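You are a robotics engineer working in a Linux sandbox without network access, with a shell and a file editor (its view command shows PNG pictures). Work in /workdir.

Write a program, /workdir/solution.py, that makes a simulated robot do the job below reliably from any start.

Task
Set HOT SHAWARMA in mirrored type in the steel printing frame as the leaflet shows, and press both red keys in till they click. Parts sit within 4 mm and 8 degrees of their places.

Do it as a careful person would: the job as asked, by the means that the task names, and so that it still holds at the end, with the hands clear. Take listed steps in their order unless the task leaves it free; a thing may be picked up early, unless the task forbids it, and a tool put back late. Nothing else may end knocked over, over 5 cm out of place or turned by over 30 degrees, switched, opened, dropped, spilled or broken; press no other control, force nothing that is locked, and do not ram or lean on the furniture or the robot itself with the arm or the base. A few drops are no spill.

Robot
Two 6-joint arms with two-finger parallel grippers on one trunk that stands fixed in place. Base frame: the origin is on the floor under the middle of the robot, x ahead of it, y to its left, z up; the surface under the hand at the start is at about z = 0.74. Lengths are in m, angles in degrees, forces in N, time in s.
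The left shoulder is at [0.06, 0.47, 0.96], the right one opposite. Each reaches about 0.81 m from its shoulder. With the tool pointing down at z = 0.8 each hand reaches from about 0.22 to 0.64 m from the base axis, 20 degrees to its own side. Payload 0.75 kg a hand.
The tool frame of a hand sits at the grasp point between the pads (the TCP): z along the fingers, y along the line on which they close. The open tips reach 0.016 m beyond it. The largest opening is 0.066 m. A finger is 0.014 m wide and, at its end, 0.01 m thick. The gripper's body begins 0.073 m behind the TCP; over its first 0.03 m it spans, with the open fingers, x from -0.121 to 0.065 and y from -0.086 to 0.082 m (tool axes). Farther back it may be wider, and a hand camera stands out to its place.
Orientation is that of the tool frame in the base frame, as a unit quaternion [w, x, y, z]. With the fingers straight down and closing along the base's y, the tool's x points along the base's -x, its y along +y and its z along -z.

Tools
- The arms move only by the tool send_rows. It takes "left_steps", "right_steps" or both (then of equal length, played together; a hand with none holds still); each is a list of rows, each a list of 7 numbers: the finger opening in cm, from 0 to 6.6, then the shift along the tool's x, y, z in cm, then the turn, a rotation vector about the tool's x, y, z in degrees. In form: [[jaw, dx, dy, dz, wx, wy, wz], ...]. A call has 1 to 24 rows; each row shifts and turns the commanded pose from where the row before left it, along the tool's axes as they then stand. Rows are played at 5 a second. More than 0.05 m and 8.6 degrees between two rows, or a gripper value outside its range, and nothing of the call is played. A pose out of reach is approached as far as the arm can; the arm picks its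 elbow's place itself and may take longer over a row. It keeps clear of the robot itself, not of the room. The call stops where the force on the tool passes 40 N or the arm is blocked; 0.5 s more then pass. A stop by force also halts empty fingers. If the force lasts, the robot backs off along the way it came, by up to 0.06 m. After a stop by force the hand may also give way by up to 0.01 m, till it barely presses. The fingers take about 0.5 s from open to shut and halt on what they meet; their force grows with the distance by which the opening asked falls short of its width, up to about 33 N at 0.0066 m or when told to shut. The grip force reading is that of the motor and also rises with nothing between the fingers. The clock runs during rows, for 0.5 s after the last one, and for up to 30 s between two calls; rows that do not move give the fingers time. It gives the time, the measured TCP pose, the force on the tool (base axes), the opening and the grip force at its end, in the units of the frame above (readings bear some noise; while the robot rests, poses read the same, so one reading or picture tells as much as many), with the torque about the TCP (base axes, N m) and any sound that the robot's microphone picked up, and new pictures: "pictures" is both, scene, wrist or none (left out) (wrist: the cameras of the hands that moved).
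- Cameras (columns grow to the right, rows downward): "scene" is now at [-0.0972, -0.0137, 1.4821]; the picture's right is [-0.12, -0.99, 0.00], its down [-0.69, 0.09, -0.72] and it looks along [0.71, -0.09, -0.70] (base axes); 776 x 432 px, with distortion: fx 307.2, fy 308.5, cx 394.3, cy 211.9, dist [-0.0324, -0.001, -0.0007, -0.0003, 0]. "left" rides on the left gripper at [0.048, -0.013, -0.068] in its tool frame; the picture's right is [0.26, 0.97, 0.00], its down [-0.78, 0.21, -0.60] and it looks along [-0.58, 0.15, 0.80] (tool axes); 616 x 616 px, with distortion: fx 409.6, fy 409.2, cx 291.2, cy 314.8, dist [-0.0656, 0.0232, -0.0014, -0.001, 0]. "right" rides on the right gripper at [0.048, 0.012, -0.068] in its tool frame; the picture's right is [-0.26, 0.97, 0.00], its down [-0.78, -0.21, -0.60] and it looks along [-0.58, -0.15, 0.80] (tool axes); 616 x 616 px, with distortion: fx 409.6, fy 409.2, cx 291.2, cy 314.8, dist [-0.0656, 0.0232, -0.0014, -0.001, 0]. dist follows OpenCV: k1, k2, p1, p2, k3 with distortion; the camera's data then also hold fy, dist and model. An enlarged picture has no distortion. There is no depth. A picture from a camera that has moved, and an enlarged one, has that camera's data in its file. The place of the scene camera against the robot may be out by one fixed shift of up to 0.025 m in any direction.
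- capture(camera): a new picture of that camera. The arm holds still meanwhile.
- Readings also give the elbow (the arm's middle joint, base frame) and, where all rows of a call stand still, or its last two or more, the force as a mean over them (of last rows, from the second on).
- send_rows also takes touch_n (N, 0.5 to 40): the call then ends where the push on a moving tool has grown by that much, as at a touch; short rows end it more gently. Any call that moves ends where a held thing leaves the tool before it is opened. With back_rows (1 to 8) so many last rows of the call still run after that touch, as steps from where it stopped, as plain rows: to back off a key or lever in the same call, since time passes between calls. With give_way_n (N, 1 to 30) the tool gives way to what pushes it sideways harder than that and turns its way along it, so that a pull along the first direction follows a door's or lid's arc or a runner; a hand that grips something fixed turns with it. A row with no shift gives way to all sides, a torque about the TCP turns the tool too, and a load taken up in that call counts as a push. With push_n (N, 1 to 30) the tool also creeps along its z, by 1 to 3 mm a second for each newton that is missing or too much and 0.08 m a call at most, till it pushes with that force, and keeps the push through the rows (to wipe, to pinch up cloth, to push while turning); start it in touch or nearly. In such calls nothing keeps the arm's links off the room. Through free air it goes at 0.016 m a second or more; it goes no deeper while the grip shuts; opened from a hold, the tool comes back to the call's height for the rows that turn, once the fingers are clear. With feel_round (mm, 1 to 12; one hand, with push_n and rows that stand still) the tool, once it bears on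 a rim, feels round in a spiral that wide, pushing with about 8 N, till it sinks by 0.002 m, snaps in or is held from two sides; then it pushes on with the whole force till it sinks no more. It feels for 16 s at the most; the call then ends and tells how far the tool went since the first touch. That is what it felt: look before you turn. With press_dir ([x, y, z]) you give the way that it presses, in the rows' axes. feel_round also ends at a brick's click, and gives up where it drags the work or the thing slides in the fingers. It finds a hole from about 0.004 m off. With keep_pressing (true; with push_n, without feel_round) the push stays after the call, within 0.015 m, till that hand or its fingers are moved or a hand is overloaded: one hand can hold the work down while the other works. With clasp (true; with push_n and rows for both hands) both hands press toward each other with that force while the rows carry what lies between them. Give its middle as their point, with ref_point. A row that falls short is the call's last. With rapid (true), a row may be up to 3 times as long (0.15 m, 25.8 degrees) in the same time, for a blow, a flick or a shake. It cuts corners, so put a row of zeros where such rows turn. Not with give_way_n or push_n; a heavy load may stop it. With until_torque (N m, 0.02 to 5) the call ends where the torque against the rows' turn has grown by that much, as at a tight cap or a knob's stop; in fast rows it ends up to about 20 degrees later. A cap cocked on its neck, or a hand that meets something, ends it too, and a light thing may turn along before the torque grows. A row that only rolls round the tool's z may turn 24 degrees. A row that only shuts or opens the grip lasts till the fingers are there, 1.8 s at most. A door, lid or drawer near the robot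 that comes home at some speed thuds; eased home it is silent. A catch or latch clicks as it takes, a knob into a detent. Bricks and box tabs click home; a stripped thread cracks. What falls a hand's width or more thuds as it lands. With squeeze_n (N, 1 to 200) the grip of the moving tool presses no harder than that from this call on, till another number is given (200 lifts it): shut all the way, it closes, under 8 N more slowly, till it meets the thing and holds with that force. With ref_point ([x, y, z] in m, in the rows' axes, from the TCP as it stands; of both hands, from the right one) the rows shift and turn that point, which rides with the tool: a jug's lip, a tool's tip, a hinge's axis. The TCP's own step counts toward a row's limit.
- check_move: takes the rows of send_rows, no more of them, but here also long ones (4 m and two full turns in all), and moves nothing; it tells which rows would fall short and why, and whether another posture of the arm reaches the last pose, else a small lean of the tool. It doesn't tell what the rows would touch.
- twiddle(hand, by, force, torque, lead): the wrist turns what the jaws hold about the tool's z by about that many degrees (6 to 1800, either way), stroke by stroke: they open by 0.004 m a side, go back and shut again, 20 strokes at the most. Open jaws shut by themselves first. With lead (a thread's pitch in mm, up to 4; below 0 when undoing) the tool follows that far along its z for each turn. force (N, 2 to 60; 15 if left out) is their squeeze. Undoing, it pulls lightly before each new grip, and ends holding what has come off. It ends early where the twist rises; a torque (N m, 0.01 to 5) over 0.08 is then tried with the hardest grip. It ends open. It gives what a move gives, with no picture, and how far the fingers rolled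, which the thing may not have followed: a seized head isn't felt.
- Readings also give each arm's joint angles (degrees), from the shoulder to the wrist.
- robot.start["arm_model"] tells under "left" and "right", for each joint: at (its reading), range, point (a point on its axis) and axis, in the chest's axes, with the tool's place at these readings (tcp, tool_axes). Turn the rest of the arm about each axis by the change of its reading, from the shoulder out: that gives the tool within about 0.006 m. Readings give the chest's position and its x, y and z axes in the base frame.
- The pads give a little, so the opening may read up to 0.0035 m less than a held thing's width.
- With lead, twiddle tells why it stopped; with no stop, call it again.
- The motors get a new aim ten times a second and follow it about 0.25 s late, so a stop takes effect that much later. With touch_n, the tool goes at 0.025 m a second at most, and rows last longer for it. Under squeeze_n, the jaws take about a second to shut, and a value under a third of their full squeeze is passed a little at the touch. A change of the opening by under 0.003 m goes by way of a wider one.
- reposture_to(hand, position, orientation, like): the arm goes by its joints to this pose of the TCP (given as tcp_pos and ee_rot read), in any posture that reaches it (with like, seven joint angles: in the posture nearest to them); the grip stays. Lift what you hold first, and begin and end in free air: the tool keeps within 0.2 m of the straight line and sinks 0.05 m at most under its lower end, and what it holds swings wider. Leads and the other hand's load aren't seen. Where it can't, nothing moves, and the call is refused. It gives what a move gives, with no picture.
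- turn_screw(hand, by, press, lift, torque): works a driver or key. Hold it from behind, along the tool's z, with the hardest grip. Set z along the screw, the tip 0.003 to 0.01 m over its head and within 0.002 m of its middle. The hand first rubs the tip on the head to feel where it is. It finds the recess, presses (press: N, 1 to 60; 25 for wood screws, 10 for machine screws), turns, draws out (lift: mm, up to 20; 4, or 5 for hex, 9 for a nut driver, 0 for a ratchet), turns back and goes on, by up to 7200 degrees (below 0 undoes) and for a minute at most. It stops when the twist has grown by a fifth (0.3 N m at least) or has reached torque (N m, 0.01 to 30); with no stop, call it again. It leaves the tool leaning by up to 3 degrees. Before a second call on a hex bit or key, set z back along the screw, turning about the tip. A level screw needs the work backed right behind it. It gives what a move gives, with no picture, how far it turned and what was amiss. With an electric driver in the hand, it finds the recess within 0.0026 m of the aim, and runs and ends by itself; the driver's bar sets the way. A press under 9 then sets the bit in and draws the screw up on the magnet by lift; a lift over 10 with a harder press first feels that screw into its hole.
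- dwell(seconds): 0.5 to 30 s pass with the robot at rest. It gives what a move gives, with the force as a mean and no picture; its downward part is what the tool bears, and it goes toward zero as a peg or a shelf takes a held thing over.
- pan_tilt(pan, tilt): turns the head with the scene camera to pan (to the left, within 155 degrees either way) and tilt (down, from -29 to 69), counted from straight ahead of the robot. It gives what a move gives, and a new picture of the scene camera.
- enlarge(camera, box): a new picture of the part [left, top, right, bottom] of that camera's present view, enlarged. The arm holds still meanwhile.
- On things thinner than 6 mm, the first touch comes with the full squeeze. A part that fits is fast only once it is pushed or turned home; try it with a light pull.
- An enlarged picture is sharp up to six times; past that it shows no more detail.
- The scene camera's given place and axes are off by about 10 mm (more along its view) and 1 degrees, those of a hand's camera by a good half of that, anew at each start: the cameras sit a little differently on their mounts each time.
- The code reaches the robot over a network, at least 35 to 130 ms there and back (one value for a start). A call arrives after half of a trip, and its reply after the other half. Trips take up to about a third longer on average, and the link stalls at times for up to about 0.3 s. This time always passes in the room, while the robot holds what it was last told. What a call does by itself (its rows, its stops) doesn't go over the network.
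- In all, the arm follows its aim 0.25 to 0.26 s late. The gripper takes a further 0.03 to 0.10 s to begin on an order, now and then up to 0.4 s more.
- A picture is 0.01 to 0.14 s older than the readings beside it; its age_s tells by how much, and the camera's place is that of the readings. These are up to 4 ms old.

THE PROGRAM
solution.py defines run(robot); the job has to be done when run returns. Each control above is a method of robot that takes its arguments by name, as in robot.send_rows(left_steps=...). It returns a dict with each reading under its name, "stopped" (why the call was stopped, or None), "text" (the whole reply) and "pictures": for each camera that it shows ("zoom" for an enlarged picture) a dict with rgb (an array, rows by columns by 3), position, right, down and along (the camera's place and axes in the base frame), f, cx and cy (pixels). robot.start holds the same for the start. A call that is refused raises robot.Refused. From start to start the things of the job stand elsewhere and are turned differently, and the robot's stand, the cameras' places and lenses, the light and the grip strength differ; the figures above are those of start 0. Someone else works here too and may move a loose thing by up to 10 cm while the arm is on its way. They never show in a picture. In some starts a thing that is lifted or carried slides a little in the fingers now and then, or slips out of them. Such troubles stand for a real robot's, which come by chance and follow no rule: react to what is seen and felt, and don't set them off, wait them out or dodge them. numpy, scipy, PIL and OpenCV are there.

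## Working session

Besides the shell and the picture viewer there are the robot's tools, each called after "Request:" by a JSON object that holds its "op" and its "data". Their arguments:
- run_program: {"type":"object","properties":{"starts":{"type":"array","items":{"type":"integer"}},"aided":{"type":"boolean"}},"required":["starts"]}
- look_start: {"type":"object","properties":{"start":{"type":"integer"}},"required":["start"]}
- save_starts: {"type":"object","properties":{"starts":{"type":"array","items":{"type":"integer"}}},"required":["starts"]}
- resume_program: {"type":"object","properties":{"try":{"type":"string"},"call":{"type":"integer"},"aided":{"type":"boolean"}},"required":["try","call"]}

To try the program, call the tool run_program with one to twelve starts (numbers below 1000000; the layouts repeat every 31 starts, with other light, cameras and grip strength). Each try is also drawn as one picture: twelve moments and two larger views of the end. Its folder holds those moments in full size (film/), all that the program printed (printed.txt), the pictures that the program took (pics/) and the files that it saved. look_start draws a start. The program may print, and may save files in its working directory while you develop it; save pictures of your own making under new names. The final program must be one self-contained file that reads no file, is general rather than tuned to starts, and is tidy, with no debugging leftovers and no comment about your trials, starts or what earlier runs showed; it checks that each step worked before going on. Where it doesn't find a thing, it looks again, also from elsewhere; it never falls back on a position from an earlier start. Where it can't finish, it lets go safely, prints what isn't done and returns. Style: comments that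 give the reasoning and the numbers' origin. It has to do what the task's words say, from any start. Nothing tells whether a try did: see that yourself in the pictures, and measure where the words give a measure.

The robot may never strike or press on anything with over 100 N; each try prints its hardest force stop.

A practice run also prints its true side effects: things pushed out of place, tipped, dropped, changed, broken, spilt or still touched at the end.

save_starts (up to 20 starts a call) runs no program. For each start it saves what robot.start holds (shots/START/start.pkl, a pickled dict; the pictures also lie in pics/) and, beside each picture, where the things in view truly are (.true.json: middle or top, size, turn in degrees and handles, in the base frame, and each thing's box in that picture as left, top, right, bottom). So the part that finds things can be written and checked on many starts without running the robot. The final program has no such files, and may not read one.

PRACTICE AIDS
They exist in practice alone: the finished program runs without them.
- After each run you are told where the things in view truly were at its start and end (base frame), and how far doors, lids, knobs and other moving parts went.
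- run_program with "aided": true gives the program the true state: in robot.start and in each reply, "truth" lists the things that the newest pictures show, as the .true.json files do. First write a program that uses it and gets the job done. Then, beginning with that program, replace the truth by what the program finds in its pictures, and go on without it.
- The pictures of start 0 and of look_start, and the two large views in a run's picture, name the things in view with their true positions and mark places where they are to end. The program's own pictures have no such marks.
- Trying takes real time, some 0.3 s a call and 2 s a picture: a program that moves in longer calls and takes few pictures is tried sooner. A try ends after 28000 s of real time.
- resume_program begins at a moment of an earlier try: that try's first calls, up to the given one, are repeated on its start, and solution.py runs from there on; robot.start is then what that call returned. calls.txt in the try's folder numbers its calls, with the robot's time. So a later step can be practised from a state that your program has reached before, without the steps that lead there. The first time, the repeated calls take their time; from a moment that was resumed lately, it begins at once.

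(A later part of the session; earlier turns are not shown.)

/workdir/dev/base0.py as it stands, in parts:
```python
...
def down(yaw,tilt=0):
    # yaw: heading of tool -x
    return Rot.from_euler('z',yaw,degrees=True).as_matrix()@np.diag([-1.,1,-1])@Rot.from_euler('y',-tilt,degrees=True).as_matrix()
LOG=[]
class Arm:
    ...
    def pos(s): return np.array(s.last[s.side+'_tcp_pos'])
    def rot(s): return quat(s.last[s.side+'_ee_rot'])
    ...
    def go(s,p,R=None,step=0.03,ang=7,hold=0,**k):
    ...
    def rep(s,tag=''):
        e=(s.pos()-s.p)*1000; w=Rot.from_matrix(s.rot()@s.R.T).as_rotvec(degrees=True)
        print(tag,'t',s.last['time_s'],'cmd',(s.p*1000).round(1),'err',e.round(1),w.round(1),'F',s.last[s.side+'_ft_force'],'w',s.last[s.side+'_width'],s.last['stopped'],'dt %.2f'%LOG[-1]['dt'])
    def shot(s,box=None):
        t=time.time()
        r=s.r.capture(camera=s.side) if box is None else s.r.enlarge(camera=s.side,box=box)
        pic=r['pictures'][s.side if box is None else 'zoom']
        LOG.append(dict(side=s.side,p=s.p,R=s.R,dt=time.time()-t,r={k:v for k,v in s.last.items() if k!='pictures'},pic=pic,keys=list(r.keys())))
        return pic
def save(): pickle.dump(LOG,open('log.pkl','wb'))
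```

View /tmp/a.png

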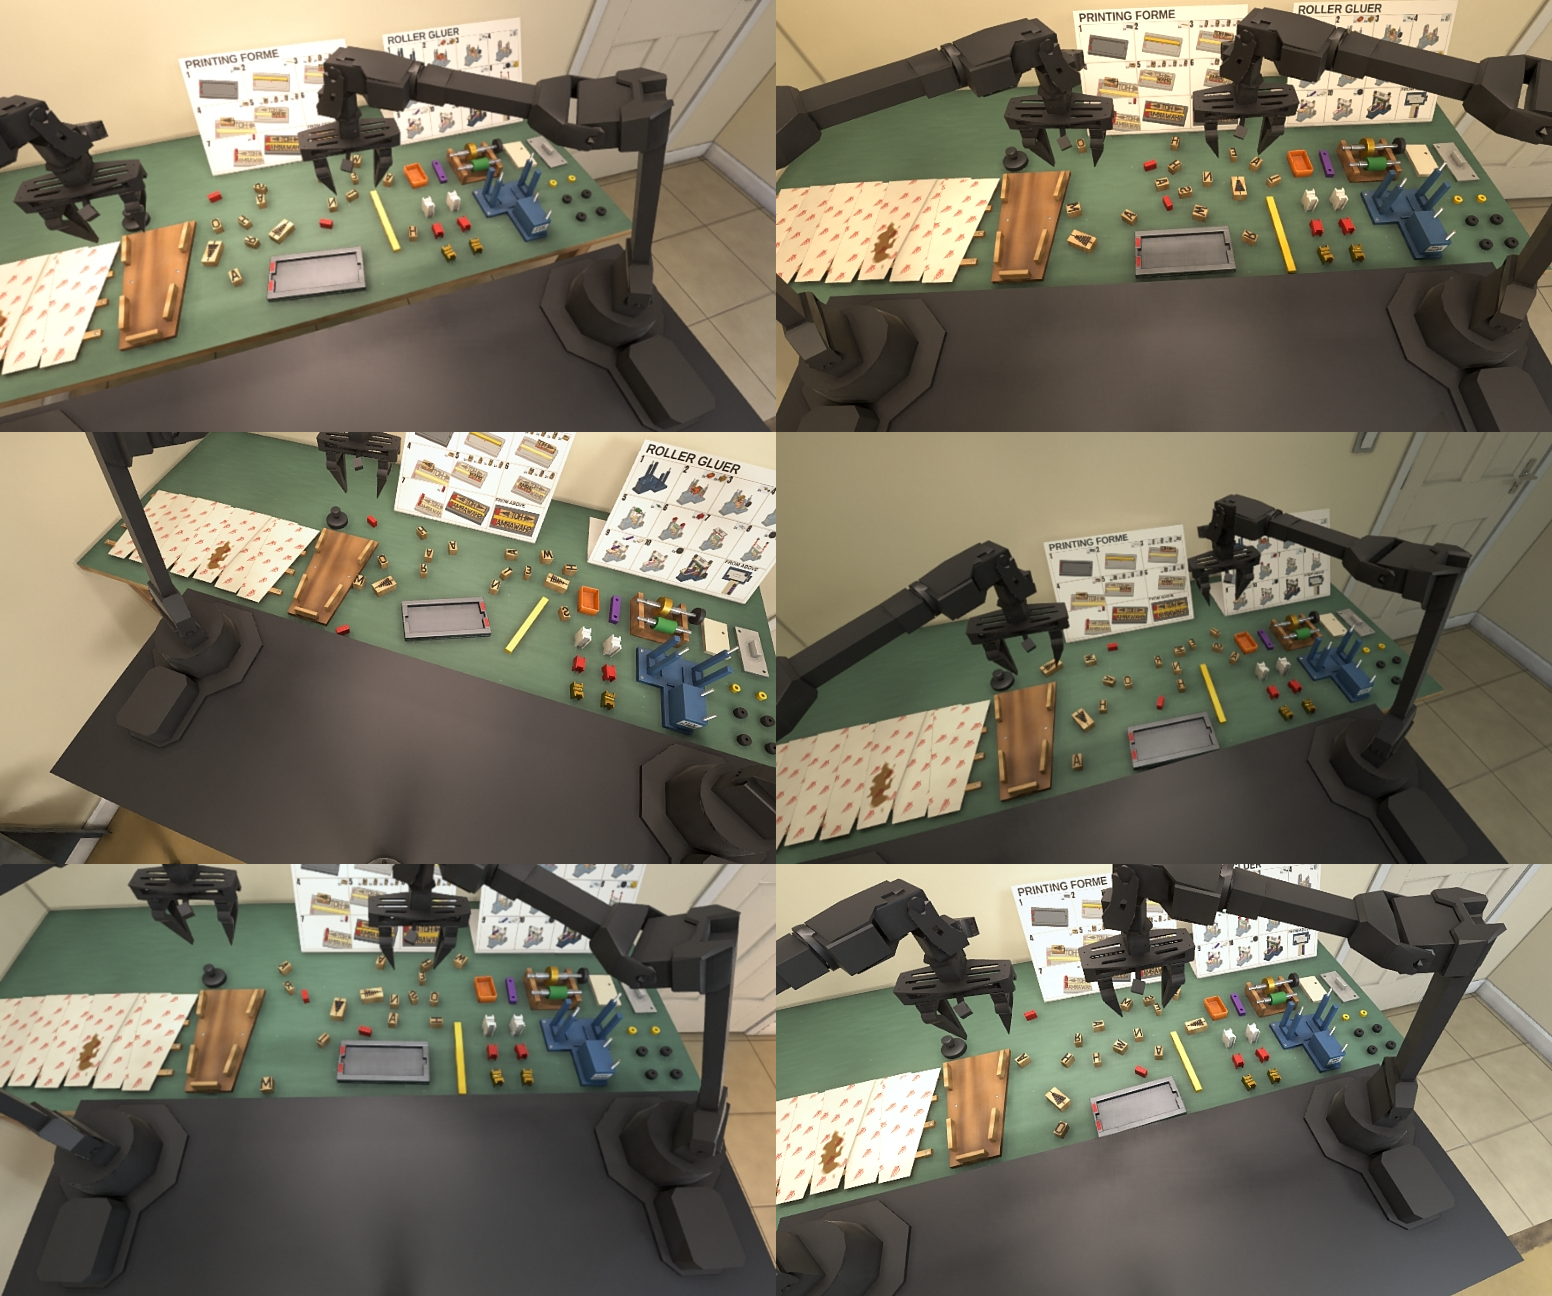

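```bash
cd /workdir; cat > dev/mont.py <<'EOF'
import sys
from PIL import Image
def mont(files,cols,out='/tmp/a.png',scale=1.0):
    ims=[Image.open(f).convert('RGB') if isinstance(f,str) else Image.fromarray(f) for f in files]
    w=max(i.width for i in ims);h=max(i.height for i in ims)
    W=Image.new('RGB',(w*cols,h*((len(ims)+cols-1)//cols)))
    for i,m in enumerate(ims): W.paste(m,((i%cols)*w,(i//cols)*h))
    if scale!=1: W=W.resize((int(W.width*scale),int(W.height*scale)),Image.LANCZOS)
    W.save(out)
if __name__=='__main__':
    mont(sys.argv[2:],int(sys.argv[1]))
EOF
cd runs/005_start0/pics; python3 /workdir/dev/mont.py 3 005_right.png 010_right.png 012_right.png 018_right.png 076_right.png 080_right.png
```

```text
(no output)
```

View /tmp/a.png

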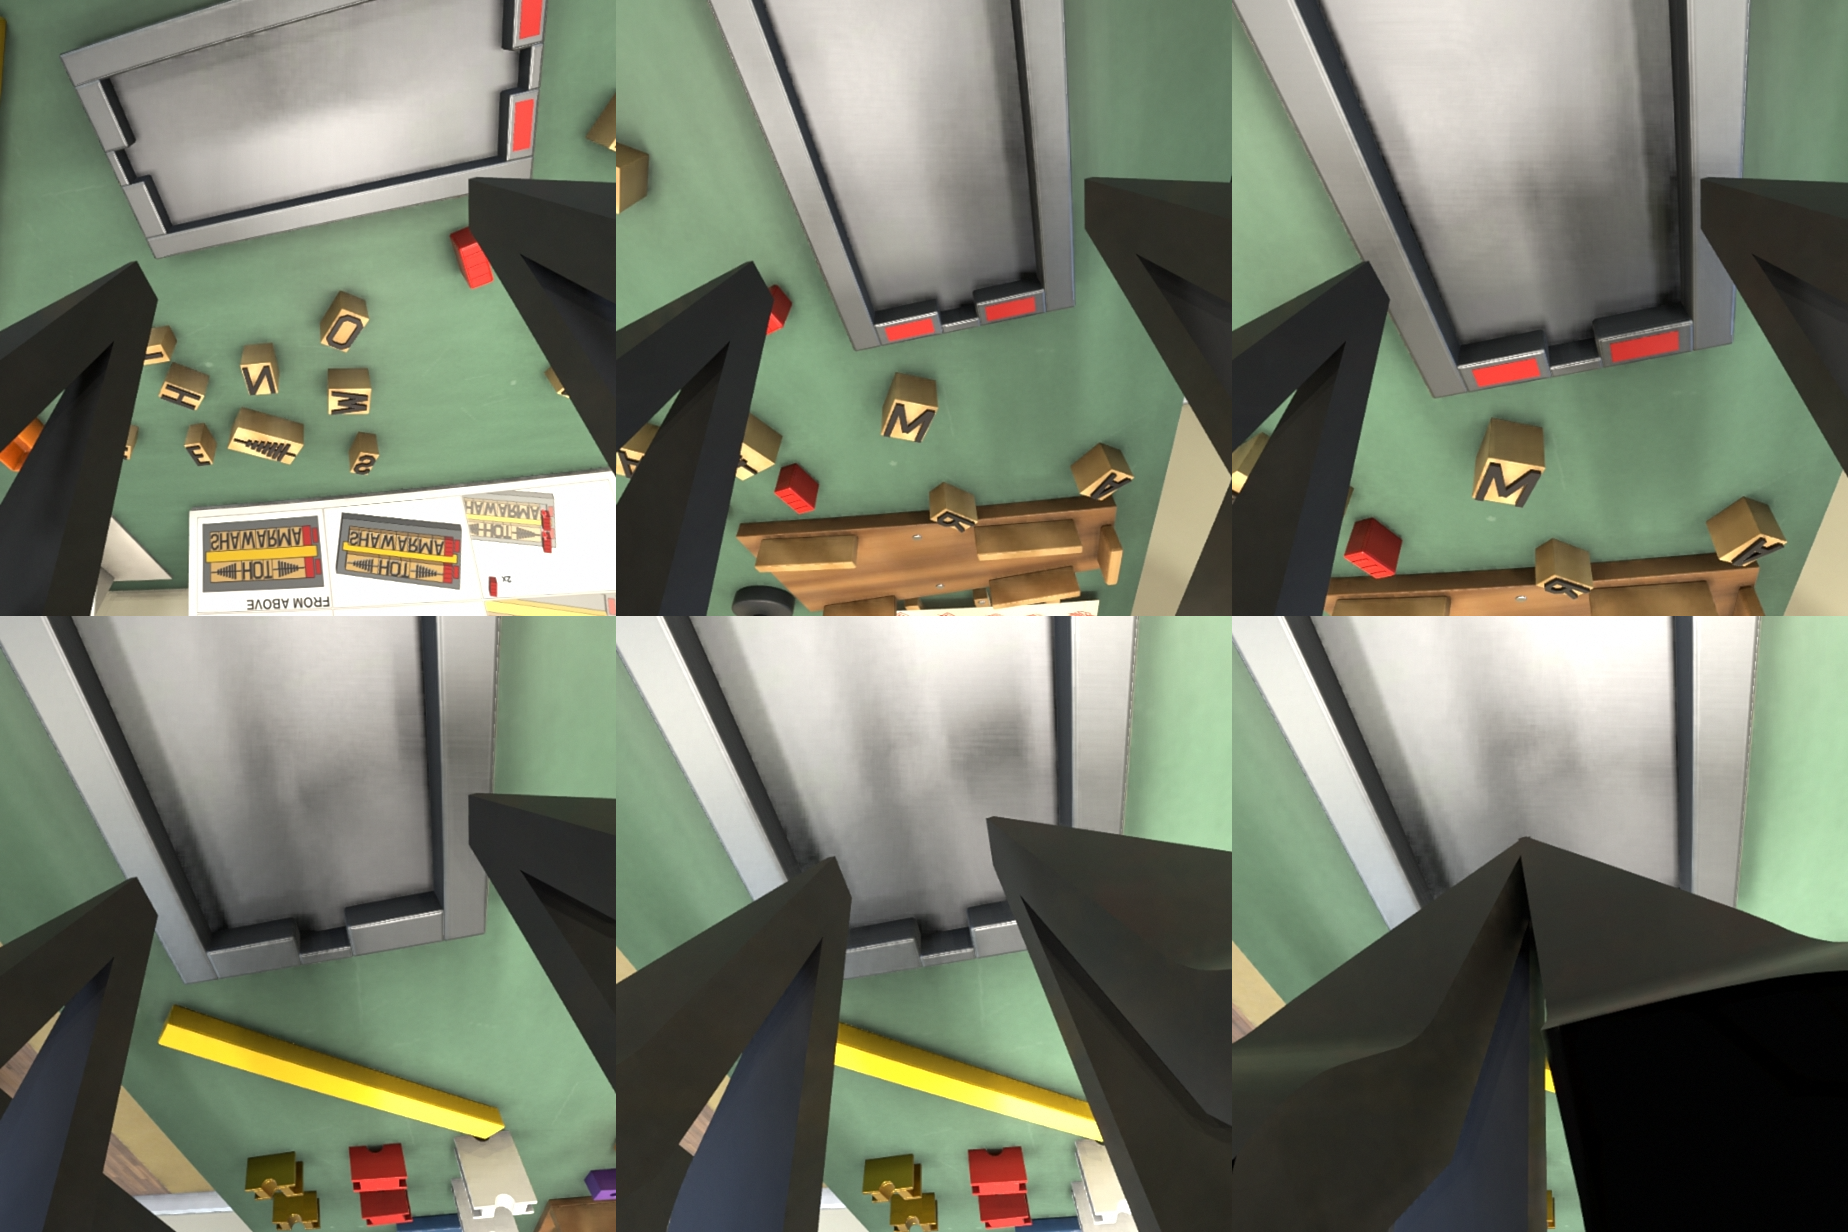

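```bash
cd /workdir; cat dev/base0.py > solution.py; cat >> solution.py <<'EOF'
def px(a,p):
    R=a.rot();sg=1 if a.side=='left' else -1
    c=a.pos()+R@np.array([0.048,-0.0125*sg,-0.068])
    A=R@np.array([[0.26*sg,0.97,0],[-0.78,0.21*sg,-0.6],[-0.58,0.15*sg,0.8]]).T
    q=A.T@(np.array(p)-c)
    return 409.6*q[:2]/q[2]+[291.2,314.8]
def zoom(a,p,h):
    u=np.clip(px(a,p),h,615-h)
    return a.shot([int(u[0]-h),int(u[1]-h),int(u[0]+h),int(u[1]+h)])
def run(robot):
    r=Arm(robot,'right');l=Arm(robot,'left')
    l.go([0.35,0.40,0.98],down(0))
    B=dict(T=(0.442,-0.281),H=(0.484,-0.271),spit=(0.553,-0.226),E=(0.545,-0.29),A=(0.536,-0.355),N=(0.478,-0.21),W=(0.512,-0.152),O=(0.447,-0.146),key=(0.416,-0.066))
    for k,b in B.items():
        r.go([b[0]-0.0,b[1]-0.012,0.85],down(0,-15));r.rep(k)
        zoom(r,[*b,0.76],90);LOG[-1]['tag']=k
    # frame
    for tag,p,yaw,look in [('f1',[0.322,-0.22,0.84],0,[0.322,-0.235,0.755]),('f2',[0.322,-0.06,0.84],0,[0.322,-0.05,0.755]),
        ('f3',[0.322,-0.06,0.80],90,[0.322,-0.05,0.755]),('f4',[0.322,-0.22,0.80],-90,[0.322,-0.235,0.755])]:
        r.go(p,down(yaw,-10 if yaw==0 else 0));zoom(r,look,170);LOG[-1]['tag']=tag
        r.shot();LOG[-1]['tag']=tag+'w'
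    r.go([0.35,-0.39,0.98],down(0))
    for k,b in dict(R=(0.353,0.122),M=(0.359,0.012),A2=(0.249,0.106),key2=(0.453,0.074),spit2=(0.471,0.011)).items():
        l.go([b[0]-0.0,b[1]+0.012,0.85],down(0,-15));l.rep(k)
        zoom(l,[*b,0.76],90);LOG[-1]['tag']=k
    l.go([0.42,0.074,0.80],down(0,10));zoom(l,[0.453,0.074,0.75],90);LOG[-1]['tag']='keyside'
    l.go([0.453,0.11,0.80],down(-90,10));zoom(l,[0.453,0.074,0.75],90);LOG[-1]['tag']='keyside2'
    l.go([0.353,0.15,0.80],down(-90,10));zoom(l,[0.353,0.122,0.75],90);LOG[-1]['tag']='Rside'
    save()
EOF
python3 - <<'EOF'
import json
for s in range(16):
    for t in json.load(open(f'/workdir/shots/{s}/pics/000_scene.true.json'))['things']:
        if t['name']=='letter s block': print(s,t['centre'],end=';')
EOF
```

```text
0 [0.592, -0.15, 0.752];1 [0.424, 0.112, 0.752];2 [0.443, -0.283, 0.752];3 [0.396, 0.059, 0.752];4 [0.372, 0.11, 0.752];5 [0.385, -0.19, 0.752];6 [0.312, 0.151, 0.752];7 [0.376, -0.252, 0.752];8 [0.456, 0.127, 0.752];9 [0.355, 0.18, 0.752];10 [0.639, 0.112, 0.752];11 [0.441, -0.054, 0.752];12 [0.454, -0.24, 0.752];13 [0.52, -0.354, 0.752];14 [0.491, -0.058, 0.752];15 [0.596, -0.169, 0.752];
```

Request:
{"op": "run_program", "data": {"starts": [0]}}

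```text
start 0: the program ran to its end; ended at 46 s after 49 calls; force stops 0; side effects: none; picture: runs/006_start0/film.png
truly, at the start (base frame, m): steel printing frame middle [0.322, -0.143, 0.749], turned -89.0 degrees; yellow spacing bar middle [0.321, -0.339, 0.746], turned -40.0 degrees; spit picture block middle [0.553, -0.226, 0.752], turned 56.0 degrees; letter h block middle [0.538, 0.095, 0.752], turned -126.0 degrees; letter o block middle [0.447, -0.146, 0.752], turned -126.0 degrees; letter t block middle [0.442, -0.281, 0.752], turned -179.0 degrees; spit picture block middle [0.471, 0.011, 0.752], turned -67.0 degrees; letter s block middle [0.592, -0.15, 0.752], turned 66.0 degrees; letter h block middle [0.484, -0.271, 0.752], turned -40.0 degrees; letter a block middle [0.534, 0.013, 0.752], turned -38.0 degrees; letter w block middle [0.512, -0.152, 0.752], turned 170.0 degrees; letter a block middle [0.536, -0.355, 0.752], turned 150.0 degrees; letter r block middle [0.353, 0.122, 0.752], turned -141.0 degrees; letter m block middle [0.359, 0.012, 0.752], turned 150.0 degrees; letter a block middle [0.249, 0.106, 0.752], turned -42.0 degrees; red locking key middle [0.453, 0.074, 0.75], turned -168.0 degrees
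truly, at the end (base frame, m): steel printing frame middle [0.322, -0.143, 0.749], turned -89.0 degrees; yellow spacing bar middle [0.321, -0.339, 0.746], turned -40.0 degrees; spit picture block middle [0.553, -0.226, 0.752], turned 56.0 degrees; letter h block middle [0.538, 0.095, 0.752], turned -126.0 degrees; letter o block middle [0.447, -0.146, 0.752], turned -126.0 degrees; letter t block middle [0.442, -0.281, 0.752], turned -179.0 degrees; spit picture block middle [0.471, 0.011, 0.752], turned -67.0 degrees; letter s block middle [0.592, -0.15, 0.752], turned 66.0 degrees; letter h block middle [0.484, -0.271, 0.752], turned -40.0 degrees; letter a block middle [0.534, 0.013, 0.752], turned -38.0 degrees; letter w block middle [0.512, -0.152, 0.752], turned 170.0 degrees; letter a block middle [0.536, -0.355, 0.752], turned 150.0 degrees; letter r block middle [0.353, 0.122, 0.752], turned -141.0 degrees; letter m block middle [0.359, 0.012, 0.752], turned 150.0 degrees; letter a block middle [0.249, 0.106, 0.752], turned -42.0 degrees; red locking key middle [0.453, 0.074, 0.75], turned -168.0 degrees
T t 4.1 cmd [ 442. -293.  850.] err [-1.8  2.8  0.6] [ 0.4  0.1 -0.2] F [-1.9, -0.8, 0.7] w 0.0657 None dt 1.67
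H t 5.1 cmd [ 484. -283.  850.] err [-3.  4. -1.] [0.5 0.1 0.1] F [-3.0, -1.2, 1.1] w 0.0657 None dt 0.86
spit t 6.5 cmd [ 553. -238.  850.] err [ 0.  0. -2.] [ 0.3  0.4 -0. ] F [-4.2, -2.3, 0.8] w 0.0657 None dt 0.95
E t 7.7 cmd [ 545. -302.  850.] err [ -1.5   2.1 -12.1] [ 0.4  1.6 -0.3] F [6.2, 1.7, -0.1] w 0.0657 None dt 1.10
A t 8.9 cmd [ 536. -367.  850.] err [ -0.9   2.8 -10.9] [ 0.5  1.3 -0.3] F [4.0, 1.5, -1.8] w 0.0657 None dt 0.86
N t 10.7 cmd [ 478. -222.  850.] err [-4.7 -0.9 -9.6] [-0.2  1.4  0.3] F [-0.4, -0.1, -1.6] w 0.0657 None dt 1.27
W t 12.1 cmd [ 512. -164.  850.] err [-1.3  0.2  0.7] [0.2 0.3 0.1] F [-4.8, -2.2, 0.1] w 0.0657 None dt 0.93
O t 13.3 cmd [ 447. -158.  850.] err [ 1.2  1.7 -9.9] [-0.3  1.   0.2] F [3.2, 2.1, -0.2] w 0.0657 None dt 0.74
key t 14.5 cmd [416. -78. 850.] err [-2.2  0.4  1.4] [0.2 0.1 0.3] F [-3.2, -3.3, -0.5] w 0.0657 None dt 0.95
R t 33.6 cmd [353. 134. 850.] err [0.3 4.2 1.2] [ 0.3 -0.4 -0.2] F [-2.7, 2.6, 0.5] w 0.0658 None dt 1.87
M t 35.0 cmd [359.  24. 850.] err [ 1.2  3.8 -0.1] [ 0.6 -0.4 -0.1] F [-4.0, 4.0, -0.9] w 0.0658 None dt 0.86
A2 t 36.6 cmd [249. 118. 850.] err [ 6.3 -1.7 -7.4] [ 0.9 -0.3  0.6] F [1.5, -2.2, -0.5] w 0.0658 None dt 1.24
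key2 t 38.6 cmd [453.  86. 850.] err [-1.4  0.1  2.4] [0.4 0.1 0.5] F [-4.4, 4.2, 0.2] w 0.0658 None dt 1.32
spit2 t 39.6 cmd [471.  23. 850.] err [-11.   50.5   5.3] [ 0.  -0.7  0.2] F [-1.4, 1.1, 0.2] w 0.0658 None dt 0.86
```

```bash
cd /workdir; d=$(ls -d runs/* | tail -1); cd dev; python3 -c "
import pickle
from mont import mont
L=[e for e in pickle.load(open('../$d/log.pkl','rb')) if 'tag' in e]
print([e['tag'] for e in L])
mont([e['pic']['rgb'] for e in L if e['tag'][0]!='f'],5,scale=0.6)
mont([e['pic']['rgb'] for e in L if e['tag'][0]=='f' and e['tag'][-1]!='w'],2,out='/tmp/b.png')
"
```

```text
['T', 'H', 'spit', 'E', 'A', 'N', 'W', 'O', 'key', 'f1', 'f1w', 'f2', 'f2w', 'f3', 'f3w', 'f4', 'f4w', 'R', 'M', 'A2', 'key2', 'spit2', 'keyside', 'keyside2', 'Rside']
```

View /tmp/a.png

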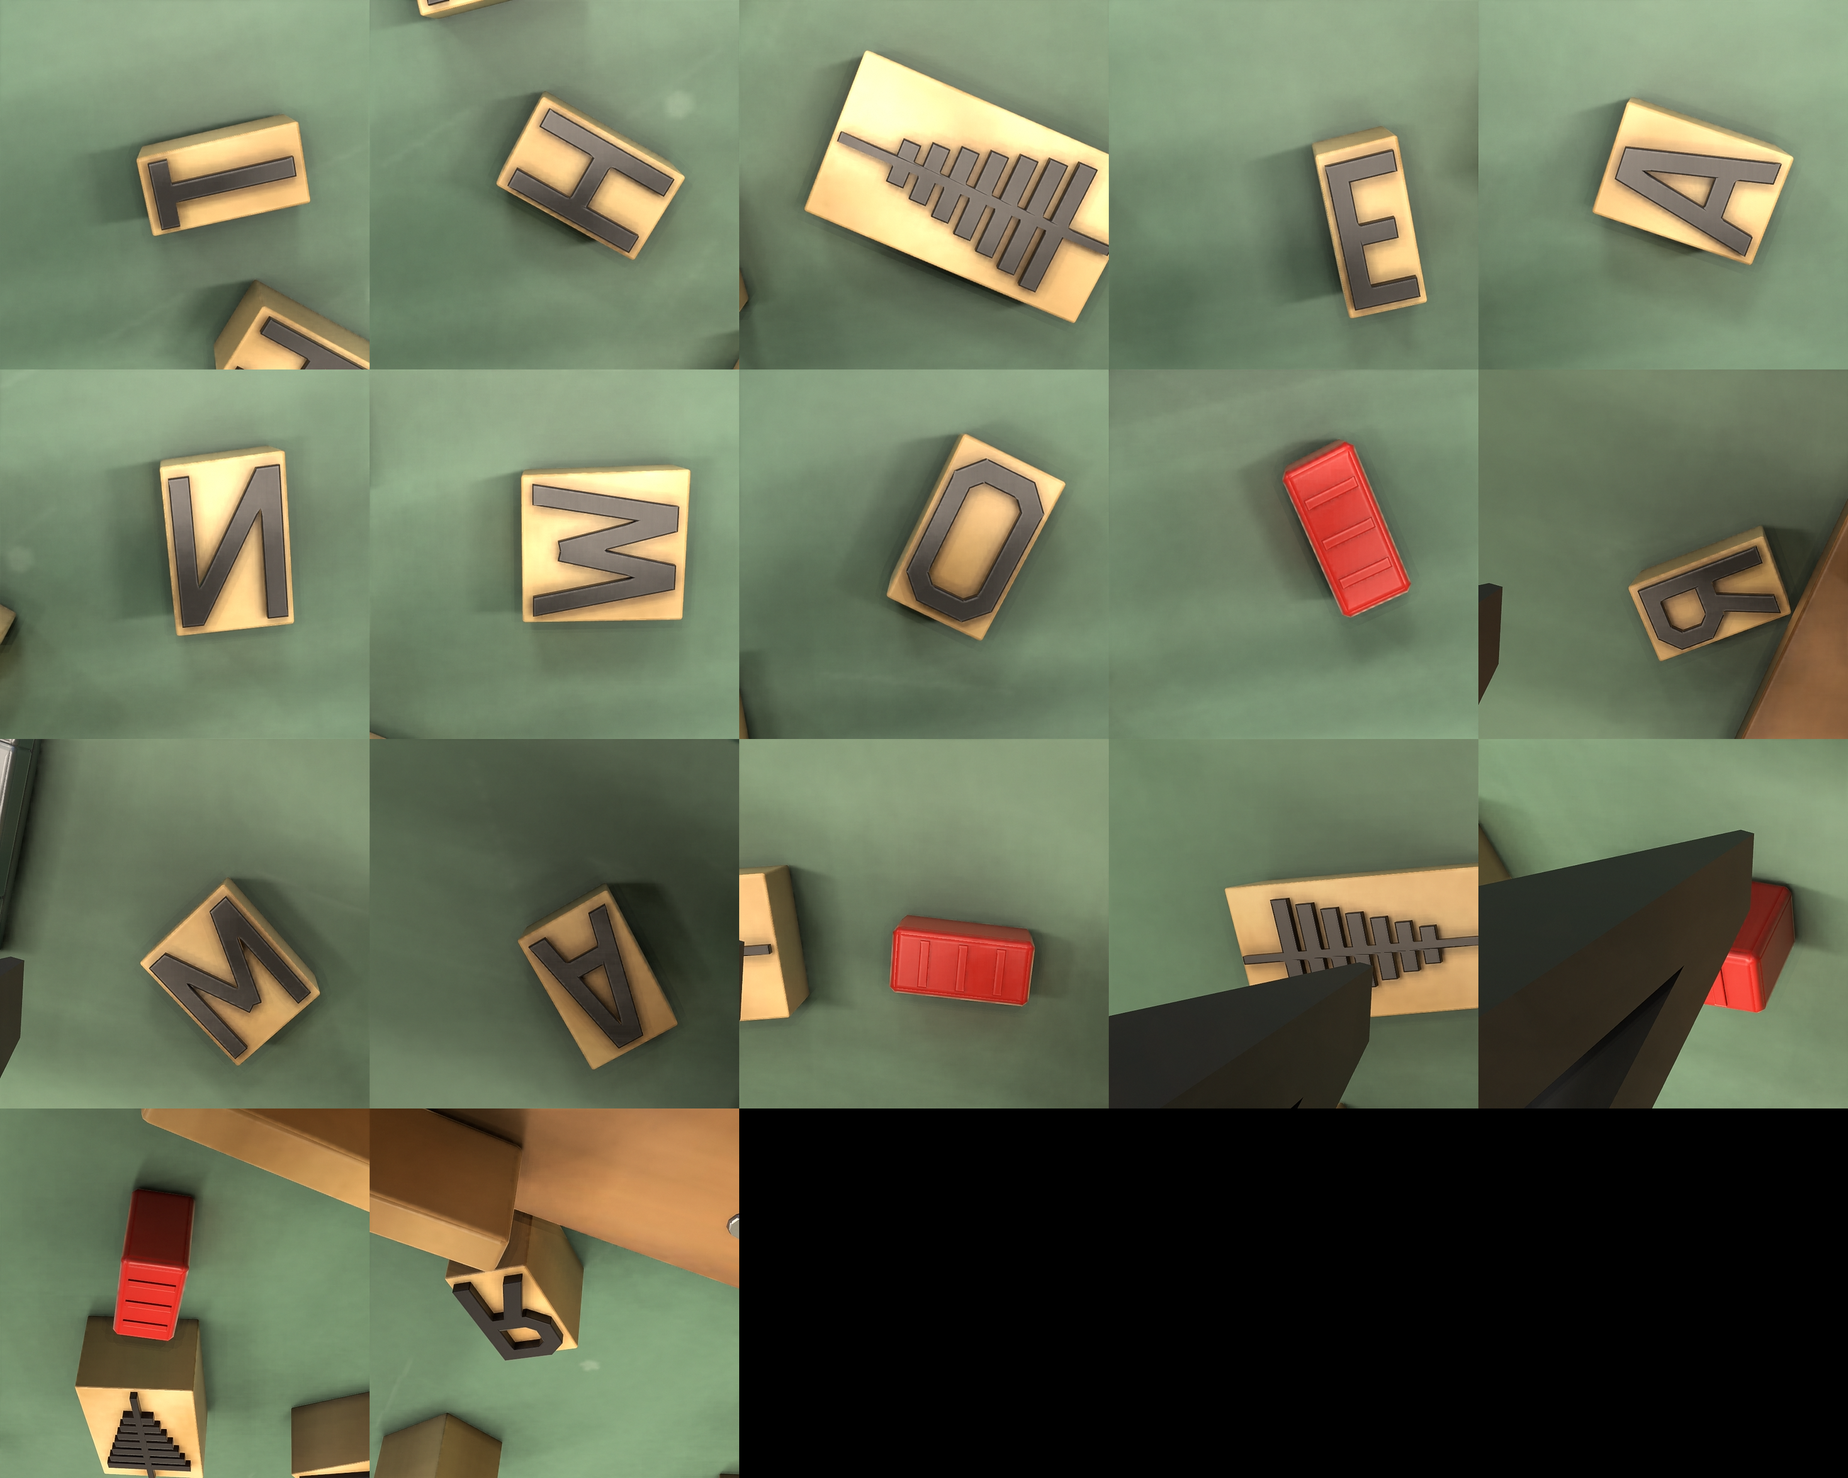

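View /tmp/b.png

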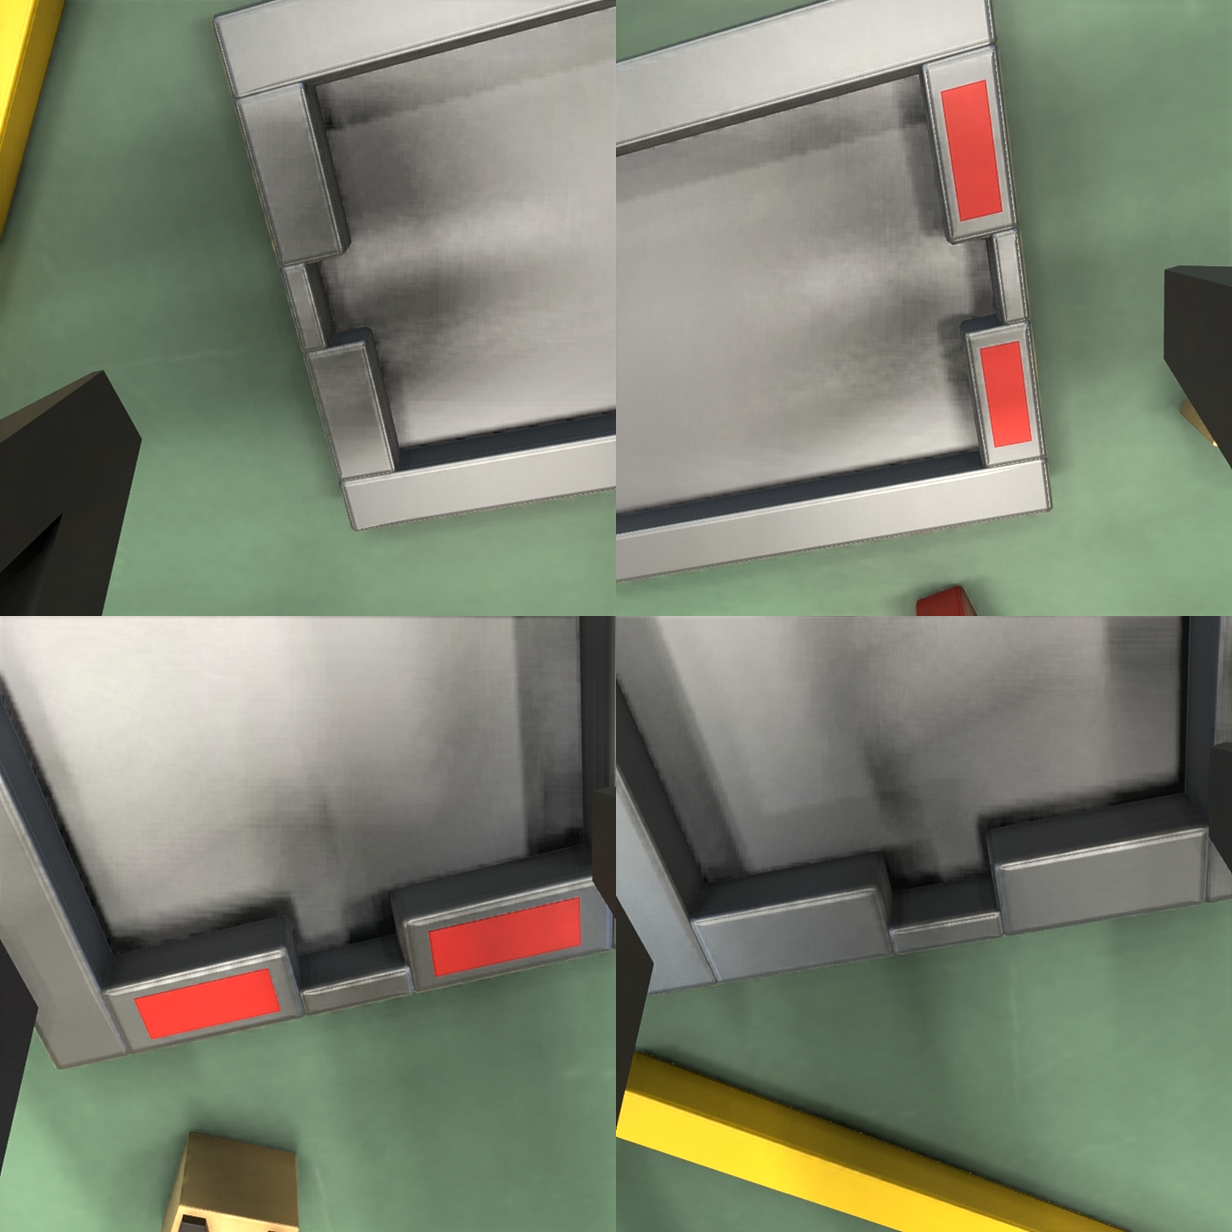

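```bash
cd /workdir/dev; cat > v0.py <<'EOF'
import numpy as np, cv2, pickle
from scipy.spatial.transform import Rotation as Rot
from scipy.optimize import least_squares
from scipy.ndimage import map_coordinates
def T_(R=np.eye(3),p=(0,0,0)):
    T=np.eye(4);T[:3,:3]=R;T[:3,3]=p;return T
def inv(T): return T_(T[:3,:3].T,-T[:3,:3].T@T[:3,3])
def ap(T,P): return np.asarray(P)@T[:3,:3].T+T[:3,3]
def ex(v): return T_(Rot.from_rotvec(v[3:]).as_matrix(),v[:3])
def lg(T): return np.r_[T[:3,3],Rot.from_matrix(T[:3,:3]).as_rotvec()]
def rz(d): return Rot.from_euler('z',d,degrees=True).as_matrix()
def quat(q): return Rot.from_quat([q[1],q[2],q[3],q[0]]).as_matrix()
class View:
    def __init__(s,p):
        s.rgb=p['rgb'];s.f=np.array([p['f'],p.get('fy',p['f'])]);s.c=np.array([p['cx'],p['cy']]);s.d=np.array(p.get('dist',np.zeros(5)))
        R=np.array([p['right'],p['down'],p['along']]).T
        s.T=T_(Rot.from_matrix(R).as_matrix(),p['position'])
        L=np.log(cv2.GaussianBlur(s.rgb.astype(np.float32),(0,0),0.7)+12)
        s.ch=dict(green=L[...,1]-.5*(L[...,0]+L[...,2]),red=L[...,0]-L[...,1],warm=L[...,0]-L[...,2],lum=L.mean(2))
        s.h,s.w=s.rgb.shape[:2]
    def proj(s,P):
        x=P[...,:2]/np.maximum(P[...,2:],1e-3);r2=np.minimum((x**2).sum(-1,keepdims=True),2.5);k1,k2,p1,p2,_=s.d
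        xy=x[...,:1]*x[...,1:]
        x=x*(1+k1*r2+k2*r2**2)+np.concatenate([2*p1*xy+p2*(r2+2*x[...,:1]**2),p1*(r2+2*x[...,1:]**2)+2*p2*xy],-1)
        return x*s.f+s.c
    def ray(s,u):
        K=np.array([[s.f[0],0,s.c[0]],[0,s.f[1],s.c[1]],[0,0,1]])
        x=cv2.undistortPoints(np.array(u,float).reshape(-1,1,2),K,s.d).reshape(-1,2)
        return np.c_[x,np.ones(len(x))]
    def rect(s,Tco,xs,ys,z,img=None):
        X,Y=np.meshgrid(xs,ys);u=s.proj(ap(Tco,np.stack([X,Y,X*0+z],-1))).astype(np.float32)
        return cv2.remap(s.rgb if img is None else img,u[...,0],u[...,1],cv2.INTER_LINEAR)
def find(v,u,n,ch,sg,rng):
    t=np.arange(-rng,rng+.01,0.5)
    q=u[:,None]+n[:,None]*t[None,:,None]
    a=map_coordinates(v.ch[ch],[q[...,1],q[...,0]],order=1,mode='nearest')
    g=(a[:,2:]-a[:,:-2])*sg if sg else abs(a[:,2:]-a[:,:-2])
    i=np.clip(g.argmax(1),1,g.shape[1]-2);k=np.arange(len(u))
    l,m,r=g[k,i-1],g[k,i],g[k,i+1]
    return t[i+1]+0.5*np.clip(0.5*(l-r)/np.minimum(l-2*m+r,-1e-6),-.5,.5),m
EOF
cat > t1.py <<'EOF'
from v0 import *
from mont import mont
L=[e for e in pickle.load(open('../runs/006_start0/log.pkl','rb')) if 'tag' in e and e['tag'][0]=='f']
L0=[e for e in pickle.load(open('../runs/005_start0/log.pkl','rb')) if 'pic' in e]
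TF=T_(rz(-89),[0.322,-0.143,0.74])
ims=[]
for e in L0[:6]:
    v=View(e['pic']);Tco=inv(v.T)@TF
    im=v.rgb.copy()
    for a,b,z in((.103,.053,.018),(.088,.038,.018)):
        P=np.array([[a,b,z],[-a,b,z],[-a,-b,z],[a,-b,z],[a,b,z]])
        P=np.concatenate([np.linspace(P[i],P[i+1],60) for i in range(4)])
        Q=ap(Tco,P);u=v.proj(Q[Q[:,2]>0.02])
        for x in u: cv2.circle(im,(int(x[0]),int(x[1])),1,(0,0,255),-1)
    ims.append(im)
mont(ims,3,scale=0.7)
EOF
python3 t1.py
```

```text
(no output)
```

View /tmp/a.png

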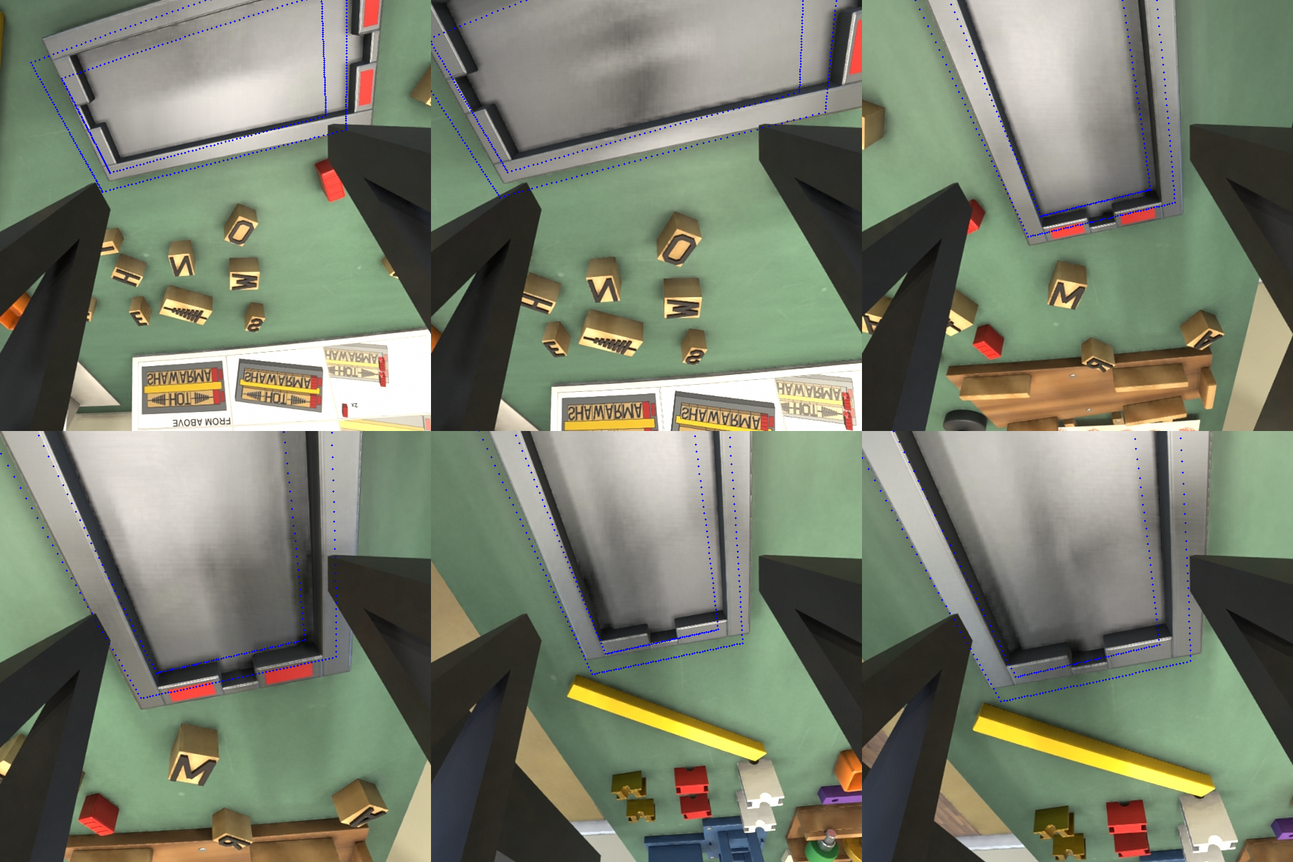

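```bash
cd /workdir/dev; cat > t2.py <<'EOF'
from v0 import *
from mont import mont
L=[e for e in pickle.load(open('../runs/006_start0/log.pkl','rb')) if 'tag' in e and e['tag'][0]=='f']
L0=[e for e in pickle.load(open('../runs/005_start0/log.pkl','rb')) if 'pic' in e]
TF=T_(rz(-89),[0.322,-0.143,0.74])
D0=dict(a=.103,b=.053,ai=.088,ai2=.088,bi=.038,n=.0085,an=.097,ru0=.0915,ru1=.0995,rv0=.012,rv1=.034)
def edges(D,eye):
    a,b,h=D['a'],D['b'],.018;E=[]
    def add(p,q,out,ch,sg,n): E.append((np.array(p),np.array(q),np.array(out,float),ch,sg,n))
    for s in (1,-1):
        if s*eye[1]<b: add([-a,s*b,h],[a,s*b,h],[0,s,0],'green',1,60)
        if s*eye[0]<a: add([s*a,-b,h],[s*a,b,h],[s,0,0],'green',1,30)
        if s*eye[1]<D['bi']-.01: add([-D['ai'],s*D['bi'],h],[D['ai'],s*D['bi'],h],[0,s,0],'lum',1,60)
        ai=D['ai'] if s>0 else D['ai2']
        if s*eye[0]<ai-.01:
            for t in (1,-1): add([s*ai,t*D['n'],h],[s*ai,t*D['bi'],h],[s,0,0],'lum',1,10)
            add([s*D['an'],-D['n'],h],[s*D['an'],D['n'],h],[s,0,0],'lum',1,6)
        if s*eye[1]<-.01:
            for t in (1,-1): add([t*ai,s*D['n'],h],[t*D['an'],s*D['n'],h],[0,s,0],'lum',1,4)
        u0,u1,v0,v1=-D['ru0'],-D['ru1'],s*D['rv0'],s*D['rv1']
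        add([u0,v0,h],[u0,v1,h],[1,0,0],'red',-1,10);add([u1,v0,h],[u1,v1,h],[-1,0,0],'red',-1,10)
        add([u0,v0,h],[u1,v0,h],[0,-s,0],'red',-1,5);add([u0,v1,h],[u1,v1,h],[0,s,0],'red',-1,5)
    P=[];O=[];Dd=[];C=[]
    for p,q,o,ch,sg,n in E:
        t=np.linspace(.12,.88,n)[:,None] if n<20 else np.linspace(.02,.98,n)[:,None]
        P.append(p+(q-p)*t);O.append(np.tile(o,(n,1)));Dd.append(np.tile((q-p)/np.linalg.norm(q-p),(n,1)));C+=[(ch,sg)]*n
    return np.concatenate(P),np.concatenate(O),np.concatenate(Dd),C
def measure(v,T,D,rng):
    eye=inv(T)[:3,3];P,O,Dd,C=edges(D,eye)
    Q=ap(T,P);u=v.proj(Q);t=v.proj(ap(T,P+Dd*1e-4))-u;n=np.c_[-t[:,1],t[:,0]];n/=np.linalg.norm(n,axis=1)[:,None]+1e-12
    n*=np.sign(((v.proj(ap(T,P+O*1e-4))-u)*n).sum(1))[:,None]
    ok=(Q[:,2]>.02)&(u>3).all(1)&(u<v.w-3).all(1)
    d=np.zeros(len(u));m=d.copy()
    for key in set(C):
        k=np.array([c==key for c in C]);d[k],m[k]=find(v,u[k],n[k],*key,rng)
    ok&=m>np.array([dict(green=.015,lum=.05,red=.1)[c[0]] for c in C])
    return eye,ok,u+n*d[:,None],n
def fit(v,T,D,rngs):
    for rng in rngs:
        eye,ok,u,n=measure(v,T,D,rng);P=edges(D,eye)[0][ok]
        f=lambda x:np.r_[((v.proj(ap(ex(x)@T,P))-u[ok])*n[ok]).sum(1),x[:3]/.02,x[3:]/.05]
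        T=ex(least_squares(f,np.zeros(6),loss='cauchy',f_scale=rng/6,x_scale=.01).x)@T
    return T
if __name__=='__main__':
  V=[View(e['pic']) for e in L+L0[:6]]
  Ts=[None]*len(V)
  for i,v in enumerate(V):
    if v.d[0]!=0: Ts[i]=fit(v,inv(v.T)@TF,D0,[45,45,30,20,10,5,3])
  for i in range(0,8,2): Ts[i]=fit(V[i],Ts[i+1],D0,[10,5,3])
  D=dict(D0);keys=[k for k in D if k not in('a',)]
  for it in range(3):
    M=[measure(v,T,D,4) for v,T in zip(V,Ts)]
    def f(x):
        d=dict(D);d.update({k:D[k]+x[i] for i,k in enumerate(keys)});r=[]
        for j,(v,T,(eye,ok,u,n)) in enumerate(zip(V,Ts,M)):
            P=edges(d,eye)[0][ok];xx=x[len(keys)+6*j:][:6]
            r.append(((v.proj(ap(ex(xx)@T,P))-u[ok])*n[ok]).sum(1));r.append(xx/.02)
        return np.concatenate(r)
    s=least_squares(f,np.zeros(len(keys)+6*len(V)),loss='cauchy',f_scale=.5,x_scale=.001,max_nfev=15);x=s.x
    D.update({k:D[k]+x[i] for i,k in enumerate(keys)});Ts=[ex(x[len(keys)+6*j:][:6])@T for j,T in enumerate(Ts)]
    print({k:round(v*1000,2) for k,v in D.items()},np.median(abs(s.fun)))
  for v,T in zip(V,Ts):
    Tw=TF@inv(T);print((1000*(Tw[:3,3]-v.T[:3,3])).round(1),Rot.from_matrix(Tw[:3,:3]@v.T[:3,:3].T).as_rotvec(degrees=True).round(2))
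  ims=[]
  for i,xs in ((0,(.07,.11)),(2,(-.11,-.07)),(4,(-.11,-.07)),(6,(.07,.11))):
    im=V[i].rect(Ts[i],np.arange(*xs,.0001)[:400],np.arange(-.055,.055,.0001),.018);ims.append(im)
  mont(ims,4)
  pickle.dump((D,Ts),open('fr.pkl','wb'))
EOF
python3 t2.py
```

```text
{'a': 103.0, 'b': np.float64(52.79), 'ai': np.float64(89.16), 'ai2': np.float64(89.56), 'bi': np.float64(39.08), 'n': np.float64(8.46), 'an': np.float64(97.66), 'ru0': np.float64(92.49), 'ru1': np.float64(100.53), 'rv0': np.float64(12.45), 'rv1': np.float64(34.6)} 0.24490053541769857Traceback (most recent call last):
  File "/workdir/dev/t2.py", line 59, in <module>
    s=least_squares(f,np.zeros(len(keys)+6*len(V)),loss='cauchy',f_scale=.5,x_scale=.001,max_nfev=15);x=s.x
    return func(*args, **kwargs)
    result = trf(vector_fun.fun, vector_fun.jac, x0, f0, J0, lb, ub, ftol, xtol,
                 gtol, max_nfev, x_scale, loss_function, tr_solver,
                 tr_options.copy(), verbose, callback=callback_wrapped)
    return trf_no_bounds(
        fun, jac, x0, f0, J0, ftol, xtol, gtol, max_nfev, x_scale,
        loss_function, tr_solver, tr_options, verbose, callback=callback)
    f_new = fun(x_new)
    self._update_fun()
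    ~~~~~~~~~~~~~~~~^^
    self.f = self.fun_wrapped(xp_copy(self.x))
             ~~~~~~~~~~~~~~~~^^^^^^^^^^^^^^^^^
    return np.atleast_1d(self.fun(x))
                         ~~~~~~~~^^^
    return self.f(x, *self.args, **self.kwargs)
           ~~~~~~^^^^^^^^^^^^^^^^^^^^^^^^^^^^^^
  File "/workdir/dev/t2.py", line 56, in f
    P=edges(d,eye)[0][ok];xx=x[len(keys)+6*j:][:6]
      ~~~~~~~~~~~~~~~^^^^
IndexError: boolean index did not match indexed array along axis 0; size of axis is 394 but size of corresponding boolean axis is 334
```

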